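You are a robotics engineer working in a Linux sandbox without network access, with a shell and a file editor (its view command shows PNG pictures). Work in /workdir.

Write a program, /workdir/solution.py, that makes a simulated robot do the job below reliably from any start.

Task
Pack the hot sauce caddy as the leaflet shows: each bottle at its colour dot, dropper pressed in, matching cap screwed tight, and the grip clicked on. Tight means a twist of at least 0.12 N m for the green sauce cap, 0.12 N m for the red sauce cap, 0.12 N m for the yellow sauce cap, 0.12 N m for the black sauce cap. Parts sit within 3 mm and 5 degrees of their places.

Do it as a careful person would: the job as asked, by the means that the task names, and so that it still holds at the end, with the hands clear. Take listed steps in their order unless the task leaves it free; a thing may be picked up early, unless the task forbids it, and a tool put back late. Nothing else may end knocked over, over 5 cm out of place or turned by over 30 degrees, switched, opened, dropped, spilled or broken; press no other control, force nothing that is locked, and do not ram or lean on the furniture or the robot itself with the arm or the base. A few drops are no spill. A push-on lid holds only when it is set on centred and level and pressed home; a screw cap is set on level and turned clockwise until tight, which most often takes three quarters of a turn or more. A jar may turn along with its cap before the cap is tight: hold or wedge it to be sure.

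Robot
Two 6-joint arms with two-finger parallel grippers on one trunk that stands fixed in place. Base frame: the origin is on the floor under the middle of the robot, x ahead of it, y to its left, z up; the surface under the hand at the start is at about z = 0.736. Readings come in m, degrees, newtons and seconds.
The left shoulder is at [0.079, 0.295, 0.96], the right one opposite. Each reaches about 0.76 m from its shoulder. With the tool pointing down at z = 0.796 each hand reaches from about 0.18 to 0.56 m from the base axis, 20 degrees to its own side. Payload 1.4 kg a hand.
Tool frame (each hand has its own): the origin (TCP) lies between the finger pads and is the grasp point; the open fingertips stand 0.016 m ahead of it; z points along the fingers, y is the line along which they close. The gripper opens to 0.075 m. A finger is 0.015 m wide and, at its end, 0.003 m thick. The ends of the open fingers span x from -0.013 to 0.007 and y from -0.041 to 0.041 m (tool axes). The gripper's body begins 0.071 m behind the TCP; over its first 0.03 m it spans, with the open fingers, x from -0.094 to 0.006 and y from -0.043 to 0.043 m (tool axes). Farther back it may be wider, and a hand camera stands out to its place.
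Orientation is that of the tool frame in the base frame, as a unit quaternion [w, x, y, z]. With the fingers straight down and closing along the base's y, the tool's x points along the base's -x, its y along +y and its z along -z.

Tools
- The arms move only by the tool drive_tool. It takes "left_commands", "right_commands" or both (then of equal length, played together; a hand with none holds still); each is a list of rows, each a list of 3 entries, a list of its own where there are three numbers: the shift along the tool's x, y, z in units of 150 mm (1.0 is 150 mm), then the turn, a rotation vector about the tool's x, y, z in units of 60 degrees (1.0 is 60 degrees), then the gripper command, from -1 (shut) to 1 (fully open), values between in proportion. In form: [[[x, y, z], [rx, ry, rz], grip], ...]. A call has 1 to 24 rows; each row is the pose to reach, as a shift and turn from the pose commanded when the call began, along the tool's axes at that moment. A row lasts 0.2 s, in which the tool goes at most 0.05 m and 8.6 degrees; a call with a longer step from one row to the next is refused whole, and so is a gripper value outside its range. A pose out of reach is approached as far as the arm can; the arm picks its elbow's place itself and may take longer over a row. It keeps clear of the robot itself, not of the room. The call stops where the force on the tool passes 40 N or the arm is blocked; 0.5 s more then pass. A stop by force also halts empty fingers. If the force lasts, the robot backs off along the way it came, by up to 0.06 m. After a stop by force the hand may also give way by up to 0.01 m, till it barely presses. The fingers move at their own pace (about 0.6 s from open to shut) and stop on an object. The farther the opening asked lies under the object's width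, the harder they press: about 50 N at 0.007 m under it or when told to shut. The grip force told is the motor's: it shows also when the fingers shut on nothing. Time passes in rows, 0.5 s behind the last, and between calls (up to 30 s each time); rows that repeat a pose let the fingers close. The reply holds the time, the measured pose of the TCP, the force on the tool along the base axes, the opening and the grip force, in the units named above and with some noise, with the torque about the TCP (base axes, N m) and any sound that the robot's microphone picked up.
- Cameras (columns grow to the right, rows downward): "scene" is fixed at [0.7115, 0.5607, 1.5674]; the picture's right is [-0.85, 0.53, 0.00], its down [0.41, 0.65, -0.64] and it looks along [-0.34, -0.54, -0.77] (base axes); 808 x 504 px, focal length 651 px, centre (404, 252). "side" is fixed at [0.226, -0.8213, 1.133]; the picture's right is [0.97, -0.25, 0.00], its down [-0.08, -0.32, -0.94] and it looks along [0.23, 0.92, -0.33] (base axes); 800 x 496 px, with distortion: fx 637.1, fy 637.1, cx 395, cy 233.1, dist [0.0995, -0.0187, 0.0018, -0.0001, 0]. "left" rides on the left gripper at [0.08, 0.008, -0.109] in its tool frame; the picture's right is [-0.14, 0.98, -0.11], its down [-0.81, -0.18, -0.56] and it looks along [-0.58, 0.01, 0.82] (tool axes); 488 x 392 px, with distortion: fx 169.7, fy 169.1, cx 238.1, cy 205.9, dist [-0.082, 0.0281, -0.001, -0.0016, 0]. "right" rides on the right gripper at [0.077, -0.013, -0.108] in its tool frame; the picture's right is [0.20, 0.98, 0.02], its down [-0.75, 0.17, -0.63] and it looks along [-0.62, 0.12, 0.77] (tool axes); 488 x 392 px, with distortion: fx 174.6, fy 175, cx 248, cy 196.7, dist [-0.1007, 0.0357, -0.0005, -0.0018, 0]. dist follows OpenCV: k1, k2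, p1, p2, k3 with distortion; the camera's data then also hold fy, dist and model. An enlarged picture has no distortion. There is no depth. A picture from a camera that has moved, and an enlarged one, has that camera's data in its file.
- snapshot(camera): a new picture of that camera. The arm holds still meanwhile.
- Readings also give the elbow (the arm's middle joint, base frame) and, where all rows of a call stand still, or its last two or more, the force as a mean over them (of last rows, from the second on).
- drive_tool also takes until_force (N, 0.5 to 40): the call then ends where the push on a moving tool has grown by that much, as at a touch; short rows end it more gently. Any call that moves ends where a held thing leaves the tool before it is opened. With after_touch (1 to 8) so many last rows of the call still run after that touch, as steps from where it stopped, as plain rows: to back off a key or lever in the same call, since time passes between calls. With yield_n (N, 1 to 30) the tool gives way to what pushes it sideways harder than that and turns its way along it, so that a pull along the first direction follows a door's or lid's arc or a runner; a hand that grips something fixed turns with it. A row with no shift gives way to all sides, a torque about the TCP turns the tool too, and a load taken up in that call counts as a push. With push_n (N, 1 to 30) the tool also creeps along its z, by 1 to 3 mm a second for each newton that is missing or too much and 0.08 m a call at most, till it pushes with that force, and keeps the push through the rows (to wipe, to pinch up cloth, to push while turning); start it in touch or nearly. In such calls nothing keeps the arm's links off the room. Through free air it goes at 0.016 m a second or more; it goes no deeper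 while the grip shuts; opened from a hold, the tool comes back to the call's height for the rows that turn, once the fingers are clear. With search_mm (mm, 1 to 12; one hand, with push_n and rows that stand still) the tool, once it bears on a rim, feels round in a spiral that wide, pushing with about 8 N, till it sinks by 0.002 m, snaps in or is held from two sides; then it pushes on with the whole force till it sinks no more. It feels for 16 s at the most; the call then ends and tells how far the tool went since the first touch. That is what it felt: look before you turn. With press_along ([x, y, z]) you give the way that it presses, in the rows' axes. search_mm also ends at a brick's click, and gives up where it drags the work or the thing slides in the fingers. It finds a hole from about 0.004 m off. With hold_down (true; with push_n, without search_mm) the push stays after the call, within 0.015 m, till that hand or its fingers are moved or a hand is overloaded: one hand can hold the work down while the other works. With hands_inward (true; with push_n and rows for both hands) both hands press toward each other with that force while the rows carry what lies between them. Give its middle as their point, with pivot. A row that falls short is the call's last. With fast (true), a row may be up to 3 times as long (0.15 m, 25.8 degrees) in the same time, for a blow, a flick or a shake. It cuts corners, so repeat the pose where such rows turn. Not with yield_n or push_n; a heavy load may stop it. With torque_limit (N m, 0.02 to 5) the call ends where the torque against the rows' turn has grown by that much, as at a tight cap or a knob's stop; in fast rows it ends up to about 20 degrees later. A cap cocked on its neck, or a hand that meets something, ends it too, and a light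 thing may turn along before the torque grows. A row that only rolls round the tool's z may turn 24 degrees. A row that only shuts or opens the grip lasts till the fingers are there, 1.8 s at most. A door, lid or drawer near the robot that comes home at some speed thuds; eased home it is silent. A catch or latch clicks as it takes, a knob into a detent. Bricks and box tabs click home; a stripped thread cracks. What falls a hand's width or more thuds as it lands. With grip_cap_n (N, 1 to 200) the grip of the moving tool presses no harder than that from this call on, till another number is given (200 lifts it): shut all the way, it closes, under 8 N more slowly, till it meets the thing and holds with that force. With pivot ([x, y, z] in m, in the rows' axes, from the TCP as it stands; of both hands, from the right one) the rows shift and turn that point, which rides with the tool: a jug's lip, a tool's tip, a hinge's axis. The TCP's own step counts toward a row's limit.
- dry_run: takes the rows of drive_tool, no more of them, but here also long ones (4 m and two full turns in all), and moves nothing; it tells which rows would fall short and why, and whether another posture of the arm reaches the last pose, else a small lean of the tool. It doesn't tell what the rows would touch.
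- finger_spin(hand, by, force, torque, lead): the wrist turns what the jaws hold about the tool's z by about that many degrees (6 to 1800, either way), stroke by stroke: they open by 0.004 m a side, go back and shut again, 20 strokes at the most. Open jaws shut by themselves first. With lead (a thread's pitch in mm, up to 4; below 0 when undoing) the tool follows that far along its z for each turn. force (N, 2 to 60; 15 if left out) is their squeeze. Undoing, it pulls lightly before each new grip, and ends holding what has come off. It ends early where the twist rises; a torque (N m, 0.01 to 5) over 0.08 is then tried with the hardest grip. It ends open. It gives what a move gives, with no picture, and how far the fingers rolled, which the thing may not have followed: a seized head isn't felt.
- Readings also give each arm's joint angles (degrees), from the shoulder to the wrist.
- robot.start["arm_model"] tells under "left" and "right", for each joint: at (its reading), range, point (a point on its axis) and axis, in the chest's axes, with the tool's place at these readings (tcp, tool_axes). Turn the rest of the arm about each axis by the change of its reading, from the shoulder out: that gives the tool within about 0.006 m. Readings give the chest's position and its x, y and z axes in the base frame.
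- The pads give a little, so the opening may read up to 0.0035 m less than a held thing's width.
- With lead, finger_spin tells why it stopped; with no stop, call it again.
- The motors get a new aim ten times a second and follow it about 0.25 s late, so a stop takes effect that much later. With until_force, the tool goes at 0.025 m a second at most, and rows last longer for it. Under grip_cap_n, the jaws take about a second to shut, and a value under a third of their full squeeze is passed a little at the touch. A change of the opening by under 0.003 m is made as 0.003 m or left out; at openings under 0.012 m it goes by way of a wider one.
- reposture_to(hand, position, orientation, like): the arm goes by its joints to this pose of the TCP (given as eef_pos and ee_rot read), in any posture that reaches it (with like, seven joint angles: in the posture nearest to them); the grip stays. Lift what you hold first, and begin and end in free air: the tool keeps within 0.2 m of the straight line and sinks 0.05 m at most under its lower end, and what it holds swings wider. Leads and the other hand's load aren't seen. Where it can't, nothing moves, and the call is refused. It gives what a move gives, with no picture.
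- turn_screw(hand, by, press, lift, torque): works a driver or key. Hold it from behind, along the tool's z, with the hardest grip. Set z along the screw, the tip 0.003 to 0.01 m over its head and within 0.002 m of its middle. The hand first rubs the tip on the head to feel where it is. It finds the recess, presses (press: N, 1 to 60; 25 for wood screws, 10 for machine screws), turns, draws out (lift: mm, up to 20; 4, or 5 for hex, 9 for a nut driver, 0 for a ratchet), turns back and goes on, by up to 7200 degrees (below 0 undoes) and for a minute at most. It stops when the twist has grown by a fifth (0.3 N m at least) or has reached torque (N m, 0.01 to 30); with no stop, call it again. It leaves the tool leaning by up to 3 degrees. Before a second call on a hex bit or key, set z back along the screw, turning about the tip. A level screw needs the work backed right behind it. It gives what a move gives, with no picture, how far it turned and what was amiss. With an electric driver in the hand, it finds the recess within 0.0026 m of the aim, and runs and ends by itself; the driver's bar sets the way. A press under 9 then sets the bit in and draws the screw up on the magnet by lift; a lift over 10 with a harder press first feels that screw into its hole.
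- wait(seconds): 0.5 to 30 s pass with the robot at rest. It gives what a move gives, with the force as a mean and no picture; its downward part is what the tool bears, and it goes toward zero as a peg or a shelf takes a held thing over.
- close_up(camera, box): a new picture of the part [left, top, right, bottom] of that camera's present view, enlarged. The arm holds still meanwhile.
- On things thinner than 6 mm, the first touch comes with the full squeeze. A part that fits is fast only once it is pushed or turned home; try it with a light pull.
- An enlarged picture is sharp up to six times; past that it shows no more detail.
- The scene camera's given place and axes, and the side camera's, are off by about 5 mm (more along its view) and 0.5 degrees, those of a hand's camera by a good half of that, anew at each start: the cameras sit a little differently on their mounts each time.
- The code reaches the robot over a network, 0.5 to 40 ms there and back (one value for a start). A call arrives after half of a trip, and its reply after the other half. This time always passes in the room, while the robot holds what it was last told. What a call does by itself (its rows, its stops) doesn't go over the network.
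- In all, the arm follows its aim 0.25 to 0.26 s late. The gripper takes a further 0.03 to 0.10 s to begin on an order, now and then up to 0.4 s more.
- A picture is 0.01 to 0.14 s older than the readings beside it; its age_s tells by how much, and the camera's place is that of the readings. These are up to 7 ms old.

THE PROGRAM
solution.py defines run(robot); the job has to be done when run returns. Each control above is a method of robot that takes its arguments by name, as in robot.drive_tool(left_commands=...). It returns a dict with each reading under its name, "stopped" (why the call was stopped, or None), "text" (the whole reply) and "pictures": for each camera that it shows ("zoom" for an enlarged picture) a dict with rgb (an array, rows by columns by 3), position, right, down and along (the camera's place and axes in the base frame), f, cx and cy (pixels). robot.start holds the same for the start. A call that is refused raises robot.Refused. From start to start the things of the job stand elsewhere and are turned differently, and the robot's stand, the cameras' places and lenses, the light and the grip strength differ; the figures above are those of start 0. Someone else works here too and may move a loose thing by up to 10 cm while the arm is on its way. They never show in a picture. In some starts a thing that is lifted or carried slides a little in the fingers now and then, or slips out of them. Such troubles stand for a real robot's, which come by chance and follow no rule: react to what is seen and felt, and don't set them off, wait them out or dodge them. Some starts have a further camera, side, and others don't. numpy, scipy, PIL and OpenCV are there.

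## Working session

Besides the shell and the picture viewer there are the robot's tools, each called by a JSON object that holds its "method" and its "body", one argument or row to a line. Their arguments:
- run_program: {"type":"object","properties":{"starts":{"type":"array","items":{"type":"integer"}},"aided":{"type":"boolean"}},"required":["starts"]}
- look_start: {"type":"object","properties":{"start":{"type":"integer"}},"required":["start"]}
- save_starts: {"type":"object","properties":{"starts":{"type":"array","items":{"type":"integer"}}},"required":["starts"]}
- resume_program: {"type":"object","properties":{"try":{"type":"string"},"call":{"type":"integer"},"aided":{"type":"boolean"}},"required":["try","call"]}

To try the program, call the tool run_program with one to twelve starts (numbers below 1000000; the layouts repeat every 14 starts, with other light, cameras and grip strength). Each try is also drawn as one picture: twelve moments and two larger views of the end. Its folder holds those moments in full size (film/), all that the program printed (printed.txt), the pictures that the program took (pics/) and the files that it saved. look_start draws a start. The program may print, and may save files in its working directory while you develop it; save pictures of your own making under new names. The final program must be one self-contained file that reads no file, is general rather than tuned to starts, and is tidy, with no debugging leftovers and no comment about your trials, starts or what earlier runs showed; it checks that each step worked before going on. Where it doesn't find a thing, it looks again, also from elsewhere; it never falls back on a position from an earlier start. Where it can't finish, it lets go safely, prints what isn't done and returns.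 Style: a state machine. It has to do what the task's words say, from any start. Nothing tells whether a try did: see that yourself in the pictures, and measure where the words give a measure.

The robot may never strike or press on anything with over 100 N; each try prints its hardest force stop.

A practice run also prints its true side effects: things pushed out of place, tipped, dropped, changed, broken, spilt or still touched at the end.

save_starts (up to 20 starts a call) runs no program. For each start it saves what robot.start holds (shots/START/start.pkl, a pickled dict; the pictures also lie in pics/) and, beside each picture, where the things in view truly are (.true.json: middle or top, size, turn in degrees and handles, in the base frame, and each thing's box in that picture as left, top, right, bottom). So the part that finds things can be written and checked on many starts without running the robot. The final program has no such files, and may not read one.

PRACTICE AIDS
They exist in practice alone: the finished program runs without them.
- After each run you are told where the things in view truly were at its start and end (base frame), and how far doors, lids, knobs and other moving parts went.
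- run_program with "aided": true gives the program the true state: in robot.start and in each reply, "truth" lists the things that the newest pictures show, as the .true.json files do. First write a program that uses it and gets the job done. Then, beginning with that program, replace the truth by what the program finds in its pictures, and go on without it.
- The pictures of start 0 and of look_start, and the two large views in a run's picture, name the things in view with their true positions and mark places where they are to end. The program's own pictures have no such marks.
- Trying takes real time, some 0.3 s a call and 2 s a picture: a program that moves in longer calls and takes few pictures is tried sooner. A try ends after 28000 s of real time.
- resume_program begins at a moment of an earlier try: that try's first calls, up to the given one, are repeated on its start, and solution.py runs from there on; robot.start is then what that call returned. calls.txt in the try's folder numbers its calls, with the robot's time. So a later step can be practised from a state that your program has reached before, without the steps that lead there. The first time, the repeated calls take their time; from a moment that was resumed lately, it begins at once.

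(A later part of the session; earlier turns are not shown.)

```bash
cd /workdir && wc -l src/*.py && cat src/00_base.py src/40_arm.py
```

```text
   104 src/00_base.py
   115 src/10_shape.py
   402 src/20_vision.py
   311 src/30_kit.py
   324 src/40_arm.py
   222 src/50_station.py
   164 src/55_search.py
   306 src/60_plan.py
   317 src/70_skills.py
   271 src/80_job.py
  2536 total
"""Packs the hot sauce caddy: dividers, bottles, droppers, caps and the grip."""
import contextlib
import itertools
import os
from collections import Counter, namedtuple
from enum import Enum, auto
from functools import cache, cached_property
from types import SimpleNamespace

os.environ.setdefault("OPENBLAS_NUM_THREADS", "1")

import cv2
import numpy as np
from scipy.sparse.csgraph import dijkstra
from scipy.spatial import ConvexHull
from scipy.spatial.transform import Rotation

cv2.setNumThreads(1)

MM = 1e-3
DEG = np.pi / 180
UP = np.array([0.0, 0.0, 1.0])
inv = np.linalg.inv


# ---------------------------------------------------------------- geometry

def norm(v):
    return np.linalg.norm(v, axis=-1)


def unit(v):
    v = np.asarray(v, float)
    return v / np.maximum(norm(v), 1e-12)[..., None]


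def wrap(angle):
    return (angle + np.pi) % (2 * np.pi) - np.pi


def heading(v):
    return np.arctan2(v[..., 1], v[..., 0])


def rot(axis, angle):
    """Rotation matrices about the x (0), y (1) or z (2) axis."""
    angle = np.asarray(angle, float)
    R = np.zeros(angle.shape + (3, 3))
    i, j = (axis + 1) % 3, (axis + 2) % 3
    R[..., axis, axis] = 1
    R[..., i, i] = R[..., j, j] = np.cos(angle)
    R[..., j, i] = np.sin(angle)
    R[..., i, j] = -np.sin(angle)
    return R


def to_matrix(rotvec):
    return Rotation.from_rotvec(rotvec).as_matrix()


def to_rotvec(R):
    return Rotation.from_matrix(R).as_rotvec()


def swing(a, b):
    """The smallest rotation that takes direction a to direction b."""
    axis = np.cross(a, b)
    angle = np.arctan2(norm(axis), np.dot(a, b))
    if norm(axis) < 1e-9:
        axis = np.cross(a, [0.6, 0.8, 0.0])
    return to_matrix(unit(axis) * angle)


def pose(R=np.eye(3), p=(0, 0, 0)):
    R, p = np.asarray(R, float), np.asarray(p, float)
    T = np.zeros(np.broadcast_shapes(R.shape[:-2], p.shape[:-1]) + (4, 4))
    T[..., :3, :3], T[..., :3, 3], T[..., 3, 3] = R, p, 1
    return T


def shifted(T, by):
    return pose(T[..., :3, :3], T[..., :3, 3] + by)


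def apply(T, points):
    """Points (n, 3) moved by one pose or by each of several."""
    return np.asarray(points) @ np.swapaxes(T[..., :3, :3], -1, -2) + T[..., None, :3, 3]


def tilt_of(T):
    return np.arccos(np.clip(T[..., 2, 2], -1, 1))


def cross_matrix(v):
    return np.array([[0, -v[2], v[1]], [v[2], 0, -v[0]], [-v[1], v[0], 0]])


def circle(count):
    a = np.arange(count) * 2 * np.pi / count
    return np.stack([np.cos(a), np.sin(a), 0 * a], -1)


def corners(x, y, z):
    return np.array(list(itertools.product(x, y, z)), float)


# ---------------------------------------------------------------- arms

WIDEST = 0.075


class Trouble(Exception):
    """A step went wrong and has to be taken up afresh."""


class Arm:
    """One arm: its kinematics, the errors of its readings, and how it is driven.

    The arm is also the frame of its tool. Its errors are six joint offsets, the measure of its sag,
    what its calibration is off by, and six small joint errors that fade as the arm moves on.
    """

    LOW = np.array([-147, -87, 17, -87.6, 3, -117.5]) * DEG
    HIGH = np.array([172, 117, 174, 87.6, 177, 117.5]) * DEG
    SPARE = np.array([1, 2, 12, 1.2, 1.5, 1.5]) * DEG
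    STIFFNESS = np.array([80, 80, 80, 11, 10, 10])
    FRICTION = np.array([0.37, 1.12, 0.84, 0.62, 0.5, 0.5]) * DEG
    BACKLASH = np.array([0.17, 0.08, 0.02, 0.04, 0.05, 0.06]) * DEG
    SAG = np.array([0, 1.33, -0.12, 7.1, 16.2, 0]) * DEG
    COMPLIANCE = np.array([0, 0.06, 0.02, 0.36, 0.57, 0.7]) * DEG
    JITTER = np.array([0.06, 0.06, 0.06, 0.1, 0.12, 0.1]) * DEG
    SCATTER = np.array([0.11, 0.16, 0.22, 0.17, 0.11, 0.11]) * DEG
    LINKS = np.array([(20, 0, 0), (0, 0, 264), (-60, 0, 245), (0, 0, 74), (0, 0, 0), (44, 0, 166.2)]) * MM
    HAND = LINKS[-1]

    def __init__(self, station, side):
        self.station, self.side, self.estimator = station, side, station.estimator
        self.sign = -1 if side == "left" else 1
        self.base = np.array([0.06, -0.3 * self.sign, 0.96])
        self.slots, self.calibration = self.estimator.add(self, 19), self.calibrated()
        self.errors = np.r_[0, 0.45 * DEG, 0.3 * DEG, 0, 0, 0, 1, np.zeros(12)]
        self.estimator.reset(self.slots, np.r_[np.array([0.5, 0.45, 0.4, 2.8, 1.8, 2.2]) * DEG, 0.07,
                                               spread(3, 3.5, 0.35, 0.3), self.JITTER])

        start = station.robot.start
        mount = inv(self.pose_in(start)) @ camera_pose(start["pictures"][side])
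        self.mount = Frame(self.estimator, self, mount, spread(3.2, 4.5, 0.3, 0.3))
        self.fingers = [Body(finger_shape(u), self) for u in (-1, 1)]
        self.palm, self.stalk, self.wrist = (Body(s, self) for s in (palm_shape(), camera_shape(mount), wrist_shape()))
        fine, coarse = (self.fingers[1].shape.cloud(spacing * MM) for spacing in (5, 13))
        self.finger_points = np.vstack([fine[fine[:, 2] > -0.02], coarse[coarse[:, 2] <= -0.02]])
        self.palm_points = np.vstack([body.shape.cloud(18 * MM) for body in (self.palm, self.stalk)])
        self.wrist_points = self.wrist.shape.cloud(24 * MM)

        self.held, self.width, self.opening, self.lost_aim = None, 0.0, WIDEST, True
        self.push, self.sense, self.extra = np.zeros(6), np.zeros(6), np.zeros((2, 6))
        self.aim = self.q = self.joints_for(self.pose_in(start))
        self.read(start)

    # kinematics as the motors read them

    def chain(self, q):
        """The tool's pose, and for each joint its axis and a point on it."""
        R, p, joints = np.eye(3), self.base, []
        for angle, axis, link in zip(np.moveaxis(q - np.eye(6)[4] * np.pi / 2, -1, 0), (2, 1, 1, 1, 0, 2), self.LINKS):
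            sense = 1 if axis == 1 else self.sign
            R = R @ rot(axis, sense * angle)
            joints.append((sense * R[..., axis], p))
            p = p + R @ link
        return pose(R, p), joints

    def forward(self, q):
        return self.chain(q)[0]

    def screws(self, q, at=0):
        """How each joint moves (three rows) and turns (three rows) the tool, told at a point of the room."""
        return np.stack([np.concatenate([np.cross(axis, at - p), axis], -1) for axis, p in self.chain(q)[1]], -1)

    def joints_for(self, T):
        wrist = T[..., :3, 3] - T[..., :3, :3] @ self.HAND - self.base
        turn = heading(wrist)
        M = rot(2, -turn) @ T[..., :3, :3]
        pitch = np.arctan2(M[..., 0, 2], M[..., 2, 2]) % (2 * np.pi)
        out, up = norm(wrist[..., :2]) - 0.02 - 0.074 * np.sin(pitch), wrist[..., 2] - 0.074 * np.cos(pitch)
        upper, fore = 0.264, np.hypot(0.06, 0.245)
        bend = np.arccos(np.clip((out ** 2 + up ** 2 - upper ** 2 - fore ** 2) / (2 * upper * fore), -1, 1))
        shoulder = np.arctan2(out, up) - np.arctan2(fore * np.sin(bend), upper + fore * np.cos(bend))
        elbow = bend + np.arctan2(0.06, 0.245)
        yaw, roll = -np.arcsin(np.clip(M[..., 1, 2], -1, 1)), np.arctan2(M[..., 1, 0], M[..., 1, 1])
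        return np.stack([self.sign * turn, shoulder, elbow, pitch - shoulder - elbow,
                         self.sign * yaw + np.pi / 2, self.sign * roll], -1)

    def spine(self, q):
        """Points along the arm, from the shoulder to the fingers."""
        upper = rot(2, self.sign * q[..., 0]) @ rot(1, q[..., 1]) @ [0, 0, 0.27]
        hand = np.moveaxis(apply(self.forward(q), [-self.HAND * [1, 1, 1.5], -0.3 * self.HAND]), -2, 0)
        joints = [self.base + 0 * upper, self.base + upper, *hand]
        return np.concatenate([np.linspace(a, b, 5, axis=-2)[..., 1:, :] for a, b in zip(joints, joints[1:])], -2)

    def jacobian(self, q):
        return self.screws(q, self.forward(q)[:3, 3])

    def levers(self, q, middle=(-0.04, 0, -0.14)):
        """The lever about each joint of the hand's weight, or of another that rides on the tool."""
        T, joints = self.chain(q)
        x, y = np.moveaxis(T[..., :2, :] @ [*middle, 1], -1, 0)
        return np.stack([axis[..., 1] * (x - p[..., 0]) - axis[..., 0] * (y - p[..., 1]) for axis, p in joints], -1)

    def burden(self, q):
        """The torque of the held part about each joint."""
        if not self.held:
            return 0
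        middle = apply(self.held.frame.T, [self.held.shape.centre * self.held.scale])[0]
        return self.held.kind.weight * self.held.scale ** 3 * self.levers(q, middle)

    def slack(self, q):
        """How far the joints are from their nearest limit."""
        return (np.minimum(q - self.LOW, self.HIGH - q) - self.SPARE).min(-1)

    @staticmethod
    def sweep(a, b):
        """About how far the hand's farthest point travels between two sets of joints."""
        step = b - a
        return np.hypot(norm(step * [0.45, 0.3, 0.25, 0.05, 0.2, 0.12]), 0.2 * step[..., 1:4].sum(-1))

    # the true pose

    def calibrated(self):
        """The twist by which the robot's own calibration makes up for each error where the hand mostly works."""
        middle, rest = np.array([0.43, -0.29 * self.sign, 0.88]), np.eye(6)
        points = middle + corners((-0.08, 0.08), (-0.08, 0.08), (-0.04, 0.04))
        moves = np.vstack([np.hstack([np.eye(3), -cross_matrix(p)]) for p in points])
        misses = np.vstack([self.jacobian(q)[:3] @ np.column_stack([np.eye(6), self.SAG * self.levers(q)])
                            for q in self.joints_for(pose(DOWN, points))])
        rest[:3, 3:] = cross_matrix(middle)
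        return np.hstack([-np.linalg.pinv(moves) @ misses, rest, np.zeros((6, 6))])

    def offsets(self, q, errors):
        """True joint angles less their readings. The calibration turns no joint by more than 0.15 rad."""
        turns = np.linalg.solve(self.screws(q) + 1e-9 * np.eye(6), (errors @ self.calibration.T)[..., None])[..., 0]
        turns /= np.maximum(np.abs(turns).max(-1, keepdims=True) / 0.15, 1)
        sag = self.SAG * self.levers(q) + self.COMPLIANCE * self.burden(q)
        return turns + errors[..., :6] + errors[..., 6:7] * sag + errors[..., 13:]

    def world(self):
        errors = self.errors + self.estimator.x[self.slots]
        if not np.array_equal(errors, self._errors):
            *others, q = self.q + self.offsets(self.q, errors + 1e-7 * np.eye(20, 19)) - self.BACKLASH * self.sense
            self._errors, self._world, self._twist = errors, self.forward(q), self.screws(q) @ (others - q).T / 1e-7
        return self._world

    def twist(self):
        self.world()
        return np.pad(self._twist, ((0, 0), (self.slots.start, len(self.estimator.x) - self.slots.stop)))

    def absorb(self):
        self.errors = self.errors + self.estimator.x[self.slots]

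    def rough_solve(self, T, rounds=2):
        """The joint readings that put the tool truly at each pose, but for the backlash."""
        q = true = self.joints_for(T)
        for _ in range(rounds):
            q = true - self.offsets(q, self.errors)
        return q

    def solve(self, T):
        q = self.rough_solve(T, 7)
        step = q + self.BACKLASH * self.sense - self.q
        return q + self.BACKLASH * np.where(np.abs(step) > 0.02 * DEG, np.sign(step), self.sense)

    def predict(self, q):
        """About where the tool truly is at joint readings."""
        return self.forward(q + self.offsets(q, self.errors))

    def hides(self, points, eye, grow):
        """Whether the upper arm or the forearm lies between each point and the eye."""
        links = self._links - eye
        along = unit(points - eye) @ links.T
        aside = np.sum(links ** 2, 1) - along ** 2
        return ((aside < (0.042 + grow) ** 2) & (along > 0) & (along < norm(points - eye)[:, None])).any(1)

    def exerting(self, q, force, at):
        """The lead of the joints' aim that exerts a force at a point."""
        return self.jacobian(q).T @ np.r_[force, np.cross(at - self.predict(q)[:3, 3], force)] / self.STIFFNESS

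    def unrolled(self, q):
        """The wrist's frame in the tool's axes."""
        return pose(rot(2, -self.sign * q[..., 5]), -self.HAND * [1, 0, 0])

    def hand_at(self, q, opening):
        """The bodies of the hand as they would stand at joint readings."""
        table = self.station.table
        tool = inv(table.world()) @ self.predict(q)
        offsets = [pose(p=(0, -opening / 2, 0)), pose(p=(0, opening / 2, 0)), np.eye(4), np.eye(4), self.unrolled(q)]
        return [Body(body.shape, table, tool @ offset)
                for body, offset in zip([*self.fingers, self.palm, self.stalk, self.wrist], offsets)]

    def hand_cloud(self, q, opening):
        """Points on the hand at joint readings."""
        finger, tool = self.finger_points + [0, opening / 2, 0], self.predict(q)
        return np.concatenate([apply(tool, np.vstack([finger, finger * [1, -1, 1], self.palm_points])),
                               apply(tool @ self.unrolled(q), self.wrist_points)], -2)

    def cloud(self, q):
        """Points on the hand as it is now, and on what it holds, at joint readings."""
        if not self.held:
            return self.hand_cloud(q, max(self.opening, self.gap))
        load = apply(self.predict(q) @ inv(self.world()) @ self.held.sized, self.held.kind.cloud)
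        return np.concatenate([self.hand_cloud(q, self.gap), load], -2)

    # readings and commands

    def pose_in(self, reply):
        R = Rotation.from_quat(np.roll(reply[self.side + "_ee_rot"], -1)).as_matrix()
        return pose(R, reply[self.side + "_eef_pos"])

    def read(self, reply):
        q, T = np.delete(reply[self.side + "_joint angles"], 2) * DEG, self.pose_in(reply)
        F = shifted(self.forward(q), reply["chest position"] - self.base * UP)
        weights = np.repeat([1 / 1.4e-4, 1 / 0.002], 3)
        J = self.jacobian(q)
        miss = np.r_[T[:3, 3] - F[:3, 3], to_rotvec(T[:3, :3] @ F[:3, :3].T)]
        q += np.linalg.solve(J.T * weights ** 2 @ J + np.eye(6) / (0.1 * DEG) ** 2, J.T @ (weights ** 2 * miss))
        keep = np.exp(-np.abs(q - self.q).sum() / (60 * DEG))
        self.errors[13:] *= keep
        self.estimator.fade(slice(self.slots.start + 13, self.slots.stop), keep, self.JITTER)
        self.sense = np.clip(self.sense + (q - self.q) / self.BACKLASH, -1, 1)
        self.q, self._errors, self._links = q, None, self.spine(q)[:8]
        self.gap = reply[self.side + "_finger_gap"]
        if reply.get("stopped") or f"{self.side} hand out of reach" in reply.get("text", ""):
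            self.aim, self.lost_aim = q, True
        self.torque = np.array(reply[self.side + "_ft_torque"])
        self.force = np.array(reply.get(self.side + "_mean force") or reply[self.side + "_force"])
        self.wrist.offset = self.unrolled(q)
        for u, finger in zip((-1, 1), self.fingers):
            finger.offset = pose(p=(0, u * (self.gap + MM) / 2, 0))

    def commands(self, aims):
        """Joint aims as the argument that the robot takes."""
        grip = float(np.clip(2 * self.opening / WIDEST - 1, -1, 1))
        return {self.side + "_commands": [[(T[:3, 3] / 0.15).tolist(), (to_rotvec(T[:3, :3]) / (60 * DEG)).tolist(), grip]
                                          for T in inv(self.forward(self.aim)) @ self.forward(np.array(aims))]}

    def send(self, aims, **options):
        """Plays rows of joint aims."""
        aims, rows = np.clip(aims, self.LOW, self.HIGH), []
        for a, b in zip([self.aim, *aims], aims):
            step = inv(self.forward(a)) @ self.forward(b)
            count = int(max(norm(step[:3, 3]) / 0.045, norm(to_rotvec(step[:3, :3])) / (7.7 * DEG))) + 1
            rows += list(np.linspace(a, b, count + 1)[1:])
        for first in range(0, len(rows), 24):
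            chunk = rows[first:first + 24]
            reply = self.station.call("drive_tool", **self.commands(chunk), **options)
            if reply["stopped"] or "out of reach" in reply["text"]:
                raise Trouble(f"the {self.side} arm was stopped: {reply['stopped'] or 'out of reach'}")
            self.aim = chunk[-1]

    def regain_aim(self):
        """After a stop the commanded pose is only roughly known; an absolute move makes it exact again."""
        aim = np.clip(self.q, self.LOW + DEG, self.HIGH - DEG)
        T = self.forward(aim)
        with contextlib.suppress(self.station.robot.Refused):
            self.station.call("reposture_to", hand=self.side, position=T[:3, 3].tolist(),
                              orientation=np.roll(Rotation.from_matrix(T[:3, :3]).as_quat(), 1).tolist(),
                              like=np.insert(aim / DEG, 2, 0).tolist())
            self.aim, self.lost_aim = aim, False
        debug("regain", self.side, "REFUSED" * self.lost_aim, (self.q - aim) / DEG)  # DEV

    def lead(self, q, sense):
        """How far the aim has to lie ahead of joints that slide in the given sense, or stand."""
        width = self.FRICTION.copy()
        width[1] *= np.clip(self.levers(q)[1] / 0.35, 0.5, 1.6)
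        lead = sense * width + (self.extra[0] * (1 - sense) + self.extra[1] * (1 + sense)) / 2
        return lead - self.burden(q) / self.STIFFNESS

    def follow(self, path, push=np.zeros(6), shy=0.0, rest=2, free=False):
        """Takes the joints along a path, leading each by its friction; push is a further lead that presses.

        After a move through free air, the leads are corrected by where the joints have stopped.
        """
        aims, start, anchor, sense = [], self.q, self.q, np.zeros(6)
        for q, ahead in zip(path, [*path[1:], path[-1]]):
            moving = np.abs(ahead - anchor) > 0.02 * DEG
            sense, anchor = np.where(moving, np.sign(ahead - anchor), sense), np.where(moving, ahead, anchor)
            aims.append(q + self.lead(q, sense) - shy * sense * self.SCATTER)
        pushes = np.linspace(self.push, push, len(aims) + 1)[1:] if np.ndim(push) == 1 else np.array(push)
        self.push = pushes[-1]
        self.send([*(aims + pushes), *[aims[-1] + self.push] * rest])
        debug_move(self, start, path, sense, shy, free)  # DEV
        if free:
            miss = np.clip(self.aim - self.q - self.lead(self.q, sense), -3 * self.SCATTER, 3 * self.SCATTER)
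            stuck = np.abs(self.q - start) < 0.03 * DEG
            miss[stuck] = (sense * np.maximum(sense * miss, 1.2 * self.SCATTER))[stuck]
            self.extra = np.clip(self.extra + 0.4 * miss * [sense < 0, sense > 0], -0.9 * DEG, 0.9 * DEG)

    def settle(self, T, tolerance, points=0.02 * circle(4), lenient=UP * 0.5, tries=12):
        """Moves as few joints as will do until points that ride on the tool are where pose T puts them.

        The longer the vector lenient, the less a miss along it counts. Gives the miss that is left.
        """
        weights = np.eye(3) - np.outer(lenient, lenient)
        for attempt in range(tries + 1):
            here = apply(self.world(), points)
            miss = (apply(T, points) - here) @ weights
            worst = norm(miss).max()
            trail = [*trail, worst / MM] if attempt else [worst / MM]  # DEV
            if worst < tolerance or attempt == tries:
                debug("  settle", np.array(trail)) if attempt else 0  # DEV
                return worst
            if attempt == 4 and worst > 2 * MM:
                self.regain_aim()
            if attempt == 6 and worst > 5 * MM:
                raise Trouble(f"something holds the {self.side} hand back")
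            if worst > 3 * MM:
                self.follow(np.linspace(self.q, self.solve(T), 4)[1:], rest=1, free=True)
                continue
            J = self.jacobian(self.q).T[:, None]
            A = ((J[..., :3] + np.cross(J[..., 3:], here - self.world()[:3, 3])) @ weights).reshape(6, -1).T
            options = [(np.inf, (0,) * 6)]
            for used in list(itertools.product((0, 1), repeat=6))[1:]:
                B = A * used
                step = np.linalg.solve(B.T @ B + 0.03 ** 2 * np.eye(6), B.T @ miss.ravel())
                if self.slack(self.q + step) > min(self.slack(self.q), -0.3 * DEG) - 1e-6:
                    left = np.sum((B @ step - miss.ravel()) ** 2) + 0.1 * np.sum((B * self.SCATTER) ** 2)
                    options.append((left, tuple(step)))
            step = np.array(min(options)[1])
            step += self.BACKLASH * (np.sign(step) - self.sense) * (step != 0)
            self.follow([self.q + step], shy=0.4, rest=1, free=True)
```

```bash
cd /workdir && cat src/60_plan.py
```

```text
# ---------------------------------------------------------------- planning

ROOMY, TAKING_GAP, LEAVING_GAP, RETURN_GAP = 0.03, 0.016, 0.008, 0.006
STROKE_STEP, RELEASE_COST = 5 * DEG, 40
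BEST_REACH = 0.39  # how far ahead both hands have the most freedom at the height of the caps


def lifted(tools, height):
    """Tool poses moved as nearly upward as goes without moving along the line of closing."""
    closing = tools[..., :3, 1]
    return shifted(tools, height * unit(UP - closing * closing[..., 2:]))


def elbow_room(spines, other):
    """How far an arm in each posture is from where the robot would stop it for the other arm's sake."""
    return norm(spines[..., :9, None, :] - other[:8]).min((-1, -2)) - 0.172


def longest_run(flags):
    """The indices of the longest unbroken run of true flags in a ring."""
    breaks = np.flatnonzero(~np.r_[False, flags, flags, False])
    k = np.diff(breaks).argmax()
    return np.arange(breaks[k], breaks[k + 1] - 1) % len(flags)


class Planner:
    """Chooses grasps and paths that the arms can reach and that touch nothing."""

    def __init__(self, station, without=None):
        self.station, self.without = station, without

    def obstacles(self, arm, ignore=()):
        """The trunk and all that is known but for some parts, the arm's load, and what sits on them."""
        spared = [arm.held, self.without, *ignore]
        return [self.station.trunk] + [part for part in self.station.known() if not part.rides_on(spared)]

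    def clearance(self, points, obstacles, margins=0.0, table=True):
        """For each set of points, the least room between them and the table or an obstacle."""
        room = np.minimum(points[..., 2] - self.station.level * table, 2 * ROOMY)
        for body in obstacles:
            sized = body.sized
            box = apply(sized, body.shape.vertices)
            low, high = box.min(0) - 1.4 * ROOMY, box.max(0) + 1.4 * ROOMY
            near = np.nonzero((points[..., 1] > low[1]) & (points[..., 1] < high[1]) & (points[..., 2] < high[2]))
            inside = ((points[near] > low) & (points[near] < high)).all(-1)
            near = tuple(index[inside] for index in near)
            for first in range(0, inside.sum(), 20000):
                some = tuple(index[first:first + 20000] for index in near)
                room[some] = np.minimum(room[some], body.shape.distance(apply(inv(sized), points[some])))
        return np.minimum((room - margins).min(-1), ROOMY)

    def rate(self, arm, tools, opening, obstacles, lift, most=60):
        """The cost of having the hand at each pose and raising it from there.

        It is infinite where the hand can't be, and for all but the likeliest poses of each row.
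        """
        q = arm.rough_solve(np.stack([tools, lifted(tools, lift)]))
        slack, (_, _, elbow, _, yaw, roll) = arm.slack(q), np.moveaxis(q[0], -1, 0)
        cost = np.tensordot((1.5, 0.7), 0.012 / (np.maximum(slack, 0) + 0.012), 1)
        cost += 4 * np.maximum(1.1 - elbow, 0) ** 2 + 0.3 * (yaw - np.pi / 2) ** 2 + 0.25 * (yaw - np.pi / 2) ** 6
        cost += 0.08 * roll ** 2
        for T in self.station.mishaps:
            cost += 2 * np.exp(-np.sum(((tools - T) / [0.6, 0.6, 0.6, 0.05]) ** 2, (-1, -2)))
        cost[slack.min(0) < 0] = np.inf
        cost[cost.argsort().argsort() >= most] = np.inf
        able = np.isfinite(cost)
        if able.any():
            points = arm.hand_cloud(q[:, able], opening)
            from_pads = norm(apply(inv(tools[able][0]), points[0, 0])[:, ::2])
            room = self.clearance(points, obstacles, np.interp(from_pads, (0.02, 0.07), (0, 4 * MM))).min(0)
            cost[able] += np.where(room > 0, 0.006 / (np.abs(room) + 0.002), np.inf)
        return cost

    def holds(self, arm, part, grasp, poses, gap, lift):
        """For each pose of a part, the cost of the best way to have a grasp on it, and the tool in the part's axes."""
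        holds = part.kind.turns @ grasp.tool(part.scale)
        tools, opening = np.asarray(poses)[:, None] @ holds, min(grasp.width * part.scale + gap, WIDEST)
        cost = self.rate(arm, tools, opening, self.obstacles(arm, [part]), lift, 60 // len(poses) + 2)
        lever = np.cross((part.kind.cloud.mean(0) - grasp.point) @ grasp.R, [0, 1, 0])
        cost += (part.kind.weight * tools[..., 2, :3] @ lever / 0.05) ** 2
        return cost.min(1), holds[cost.argmin(1)]

    def transfer(self, part, goals, rise, drop, penalties=0, grasps=None):
        """The arm and grasp that take a part from where it is to the best of some goals, and the cost.

        The goal is given in the table's frame.
        """
        best = SimpleNamespace(cost=np.inf)
        for grasp, arm in itertools.product(sorted(grasps or part.kind.grasps, key=lambda g: g.cost), self.station.arms):
            if grasp.cost + np.min(penalties) >= best.cost:
                break
            (taking,), (hold,) = self.holds(arm, part, grasp, [part.pose], TAKING_GAP, rise)
            if grasp.cost + taking < best.cost:
                cost = grasp.cost + taking + self.holds(arm, part, grasp, goals, LEAVING_GAP, drop)[0] + penalties
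                if cost.min() < best.cost:
                    best = SimpleNamespace(cost=cost.min(), arm=arm, hold=hold, width=grasp.width * part.scale,
                                           rise=rise, goal=inv(self.station.table.world()) @ goals[cost.argmin()])
        return best

    def delivery(self, part):
        """The transfer of a part straight to its seat."""
        rise, drop = (2 * MM, 0.01) if part.entered else (part.kind.rise, part.depth + 0.004)
        capped = any(cap.base is part and cap.tight for cap in self.station.caps)
        goals = shifted(part.seat, part.releases[:, None] * UP)
        return self.transfer(part, goals, rise, drop, RELEASE_COST * part.releases, CAPPED_GRASPS if capped else None)

    def effort(self, part):
        """About what it costs to get a part to its seat, straight or by a detour."""
        return min(self.delivery(part).cost, 6 + self.transfer(part, [part.pose], part.kind.rise, 0).cost)

    def leaving(self, arm, goals, drop):
        """The cost of setting an arm's load down as it is held: at each goal, in each of its turns."""
        tools = np.reshape(goals, (-1, 1, 4, 4)) @ arm.held.kind.turns @ inv(arm.held.frame.local())
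        return self.rate(arm, tools, arm.gap + LEAVING_GAP, self.obstacles(arm), drop, 60 // (len(goals) + 1) + 3)

    def seating(self, arm):
        """The cost of letting an arm's load go in its seat: at each height, in each of its turns."""
        part, heights = arm.held, arm.held.releases[:, None]
        return self.leaving(arm, shifted(part.seat, heights * UP), part.depth) + RELEASE_COST * heights

    def room_for(self, part, poses, others):
        """How far a part would be from the other things at each pose."""
        others = [other for other in others if other is not part]
        return np.concatenate([self.clearance(apply(some, part.kind.cloud * part.scale), others, table=False)
                               for some in np.array_split(poses, len(poses) // 250 + 1)])

    def overhang(self, spots):
        """How far spots lie outside the area that the things on the table span."""
        things = [apply(part.sized, part.shape.vertices) for part in self.station.known() if part.kind is not LEAFLET]
        hull = ConvexHull(np.vstack(things)[:, :2]).equations
        return (spots[:, :2] @ hull[:, :2].T + hull[:, 2]).max(1)

    def berthing(self):
        """The transfer of the caddy to a free place on the table where both hands can work on it."""
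        station = self.station
        x, y, yaw = corners(np.arange(-4, 7) / 100, np.arange(-24, 25) / 200, np.arange(-24, 25, 6) * DEG).T
        poses = pose(rot(2, yaw), np.column_stack([x + BEST_REACH, y, 0 * x + station.level]))
        cost = (x / 0.03) ** 2 + (y / 0.08) ** 2 + (yaw / (14 * DEG)) ** 2
        cost += (np.maximum(self.overhang(poses[:, :3, 3]) + 0.03, 0) / 0.01) ** 2
        cost += np.interp(self.room_for(station.caddy, poses, station.known()), (0, 0.004, 0.012, 0.03), (50, 5, 1, 0))
        chosen = np.argsort(cost)[:30]
        return self.transfer(station.caddy, poses[chosen], 0.018, 0.015, cost[chosen])

    def stops(self, part, most_tilt=np.inf, shun=()):
        """Poses in which a part can be put aside, well away from some parts.

        They are on the bare table or where it or something else has stood. The tall divider is never stood up.
        """
        station, kind, known, random = self.station, part.kind, self.station.known(), np.random.default_rng(0)
        bare, former = station.workspace(0.035), station.spots + [part.spot()] * (part.frame.parent is station.table)
        places = (bare[self.overhang(bare) < -0.02], known), (former, [other for other in known if other.kind.grasps])
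        stops = []
        for rest in [R for R in kind.rests[kind is TALL_DIVIDER:] if tilt_of(R) < most_tilt]:
            yaws = np.arange(12) * np.pi / 6 if abs(rest[2, 2]) < 0.99 else np.arange(1 if kind.round else 4) * np.pi / 4
            resting, free = np.array([kind.resting(R, part.scale, kind.cloud.mean(0)) for R in rot(2, yaws) @ rest]), []
            for spots, others in places:
                poses = shifted(resting, np.reshape(spots, (-1, 1, 3))).reshape(-1, 4, 4)
                free += [T for T in poses[self.room_for(part, poses, others) > 0.012]
                         if all(norm((T[:3, 3] - other.centre)[:2]) > 0.125 for other in shun)]
            stops += sorted(free, key=lambda T: abs(T[0, 3] - BEST_REACH) + 0.1 * random.random())[:50]
        return np.reshape(stops, (-1, 4, 4))

    def staging(self, part, shun=()):
        """The transfer of a part to a free spot from which it gets to its seat in one or two more."""
        station, stops = self.station, self.stops(part, tilt_of(part.pose) + 20 * DEG, shun)
        if not len(stops):
            return SimpleNamespace(cost=np.inf)
        costs = np.array([self.holds(arm, part, grasp, [*stops, part.seat], TAKING_GAP, 0.025)[0] + grasp.cost / 2
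                          for grasp, arm in itertools.product(part.kind.grasps, station.arms)])
        hops = (costs[:, :-1, None] + costs[:, None]).min(0) + 2
        onward = np.minimum(hops[:, -1], (hops[:, :-1] + hops[:, -1]).min(1))
        plan = self.transfer(part, stops, part.kind.rise, 0.015, onward)
        if np.isinf(plan.cost) and part.kind.small:
            plan = self.transfer(part, np.array([self.leaning(part, T) for T in stops]), part.kind.rise, 0.015, onward)
        return plan

    @staticmethod
    def leaning(part, T):
        """A pose from which a small part tips back into a resting one when it is let go."""
        points, leaned = part.kind.cloud * part.scale, T @ pose(lying(25))
        return shifted(leaned, (apply(T, points)[:, 2].min() - apply(leaned, points)[:, 2].min()) * UP)

    def strokes(self, arm, cap, ignore):
        """For each grasp on a cap, with more and with less room to spare: its cost, tool poses clockwise round the
        origin, the joints and the hand's points when the cap is screwed down, and at which poses the hand is free."""
        turns = pose(rot(2, np.arange(0, -2 * np.pi, -STROKE_STEP)))
        places = apply(cap.base.sized, np.outer((SCREWED_DOWN, cap.fitting.height + 3), UP * MM))
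        for grasp in CAP_GRASPS:
            tools = turns @ grasp.tool(cap.scale)
            q = arm.rough_solve(shifted(tools, places[:, None]))
            points, able = arm.hand_cloud(q[0], grasp.width * cap.scale + RETURN_GAP), arm.slack(q).min(0) > 0
            room = np.zeros(len(tools))
            room[able] = self.clearance(points[able], self.obstacles(arm, ignore))
            for margin, risk in ((3 * MM, 0), (MM, 2.5)):
                yield 14 * (grasp.slant - 0.24) ** 2 + risk, tools, q[0], points, room > margin

    def screwing(self, cap):
        """How one hand holds a bottle and the other turns its cap, and the cost."""
        station, best, bottle = self.station, SimpleNamespace(cost=np.inf), cap.base
        width, tops = SHOULDER_GRASPS[0].width * bottle.scale, [part for part in station.parts if part.base is bottle]
        holds = np.array([pose(rot(2, np.arange(72) * 5 * DEG)) @ grasp.tool(bottle.scale) for grasp in SHOULDER_GRASPS])
        for turner, holder in itertools.permutations(station.arms):
            costs = self.rate(holder, bottle.pose @ holds, width + TAKING_GAP, self.obstacles(holder, [bottle]), 0.04, 12)
            strokes = list(self.strokes(turner, cap, tops)) if np.isfinite(costs).any() else ()
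            for holding, hold in zip(costs[np.isfinite(costs)], holds[np.isfinite(costs)]):
                q = holder.rough_solve(bottle.pose @ hold)
                hand = holder.hand_at(q, width)
                for turning, tools, path, points, free in strokes:
                    room = elbow_room(turner.spine(path), holder.spine(q))
                    free = free & (room > -0.04)
                    if holding + turning + 40 / np.clip(free.sum() - 1, 1, 18) >= best.cost:
                        continue
                    free[free] = self.clearance(points[free], hand) > 5 * MM
                    for run in (longest_run(flags)[:19] for flags in (free, free & (room > 0.02))):
                        cost = holding + turning + 40 / max(len(run) - 1, 1) + 40 * np.max(0.04 - room[run], initial=0)
                        if len(run) > 4 and cost < best.cost and station.allows(holder, q, path[run]):
                            best = SimpleNamespace(cost=cost, arm=holder, hold=hold, width=width,
                                                   turner=turner, stroke=tools[run])
        return best

    def vantage(self, arm, points, not_near=()):
        """Joints that keep an arm aside and out of the fixed cameras' sight, with its own camera on the points."""
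        station, camera = self.station, self.station.cameras[arm.side]
        x, y, z, yaw, slant, roll = np.random.default_rng(0).uniform(
            (0.2, 0.3, 0.25, -0.8, 0, -0.5), (0.4, 0.53, 0.4, 1.2, 0.9, 1.6), (2500, 6)).T
        q = arm.joints_for(pose(rot(2, yaw * arm.sign) @ DOWN @ rot(1, -slant) @ rot(2, -roll * arm.sign),
                                np.column_stack([x, -y * arm.sign, z + station.level])))
        q = q[(arm.slack(q) > 2 * DEG) & (q[:, 1] > -18 * DEG) & (np.abs(arm.spine(q)[..., 1]).min(1) > 0.29)]
        mount = arm.mount.local()
        in_tool = apply(inv(arm.predict(q)), points)
        local = apply(inv(mount), in_tool)
        pixels = camera.pixels(local)
        seen = ((pixels > 15) & (pixels < camera.size - 15)).all(-1)
        for body in (*arm.fingers, arm.palm):
            eye, *ends = apply(inv(body.offset), np.vstack([mount[:3, 3], in_tool[seen]]))
            seen[seen] = ~body.shape.hides(np.array(ends), eye, 8 * MM)
        worth = (seen * np.minimum(0.4 / norm(local), 1) ** 2).mean(1)
        for fixed in station.fixed_cameras():
            eye = fixed.frame.world()[:3, 3]
            spine = arm.spine(q) - eye
            aside = np.sum(spine ** 2, -1)[..., None] - (spine @ unit(points - eye).T) ** 2
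            worth -= (aside < 0.075 ** 2).any(1).mean(1)
        for eye in not_near:
            worth -= np.exp(-(norm(apply(arm.predict(q), [mount[:3, 3]])[:, 0] - eye) / 0.09) ** 2)
        return q[worth.argmax()]

    def raised(self, arm, q, height, nearer=0.0):
        """Joints that hold the hand higher, and nearer if asked. Where the arm's reach ends, it leans, then comes nearer."""
        T, steps = lifted(arm.predict(q), height) @ pose(p=PAD), np.arange(60)[:, None]
        inward = unit((arm.base - T[:3, 3]) * [1, 1, 0])
        leans = to_matrix(np.minimum(steps, 12) * DEG * np.cross(UP, inward))
        shifts = (nearer + 0.005 * np.maximum(steps - 12, 0)) * inward
        options = arm.rough_solve(pose(leans @ T[:3, :3], T[:3, 3] + shifts) @ pose(p=-PAD))
        able = arm.elbow(options) > min(arm.elbow(q), arm.LOW[2] + arm.SPARE[2])
        able[:12] &= options[:12, 3] < arm.HIGH[3] - DEG
        return np.clip(options[np.argmax(able)], arm.LOW + DEG, arm.HIGH - DEG)

    def waypoints(self, arm, ends):
        """Joints over both ends of a move, and scattered round the way between them."""
        over = [self.raised(arm, q, *detour) for q in ends
                for detour in itertools.product((0.03, 0.06, 0.1, 0.15, 0.21), (0, 0.04))]
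        shares, *shifts = np.random.default_rng(len(self.station.mishaps)).uniform(
            (-0.4, -0.12, -0.09, 0), (1.4, 0.09, 0.09, 0.2), (50, 4)).T
        between = arm.predict(ends[0] + np.outer(np.clip(shares, 0, 1), ends[1] - ends[0]))
        return np.vstack([over, np.clip(arm.rough_solve(shifted(between, np.transpose(shifts))),
                                        arm.LOW + arm.SPARE, arm.HIGH - arm.SPARE)])

    def route(self, arm, goal):
        """Joint waypoints to a goal: a short way on which the hand and its load keep well clear of everything."""
        other, ends = self.station.partner(arm), np.array([arm.q, goal])
        obstacles, at_ends = self.obstacles(arm) + other.hand_at(other.q, other.gap), arm.cloud(ends)
        crowded = min(elbow_room(arm.spine(ends), other.spine(other.q)).min() - 0.01, 0)

        def room(q, points):
            return np.minimum(self.clearance(points, obstacles), elbow_room(arm.spine(q), other.spine(other.q)) - crowded)

        def toll(a, b):
            q = np.linspace(a, b, int(arm.sweep(a, b) / 0.012) + 2)
            points = arm.cloud(q)
            free, away = room(q, points), norm(points - at_ends[:, None]).min(-1)
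            least = [np.interp(d, (0.02, 0.06, 0.15), (r, max(r, 0), 4 * MM)) for d, r in zip(away, granted)]
            if (free < np.min(least, 0)).any():
                return np.inf
            return 10 * arm.sweep(a, b) * np.mean(np.maximum(1 - free / 0.026, 0) ** 2)

        granted, nodes = np.minimum(room(ends, at_ends) - 2 * MM, 4 * MM), self.waypoints(arm, ends)
        nodes = np.vstack([ends, nodes[room(nodes, arm.cloud(nodes)) > granted.min()]])
        cost, checked = arm.sweep(nodes, nodes[:, None]) + 0.04, np.eye(len(nodes), dtype=bool)
        for _ in range(600):
            remaining, onward = dijkstra(cost * np.where(checked, 1, 1.15), indices=1, return_predecessors=True)
            if np.isinf(remaining[0]):
                break
            way = [0]
            while way[-1] != 1:
                way.append(onward[way[-1]])
            legs = [leg for leg in zip(way, way[1:]) if not checked[leg]]
            if not legs:
                debug("route", arm.side, "cost %.2f" % remaining[0], room(ends, at_ends) / MM, _, np.array(way))  # DEV
                return nodes[way[1:]]
            a, b = min(legs, key=cost.__getitem__)
            cost[a, b] = cost[b, a] = cost[a, b] + toll(nodes[a], nodes[b])
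            checked[a, b] = checked[b, a] = True
        debug("route", arm.side, "NONE", room(ends, at_ends) / MM, _)  # DEV
        raise Trouble(f"the {arm.side} arm has no free way")
```

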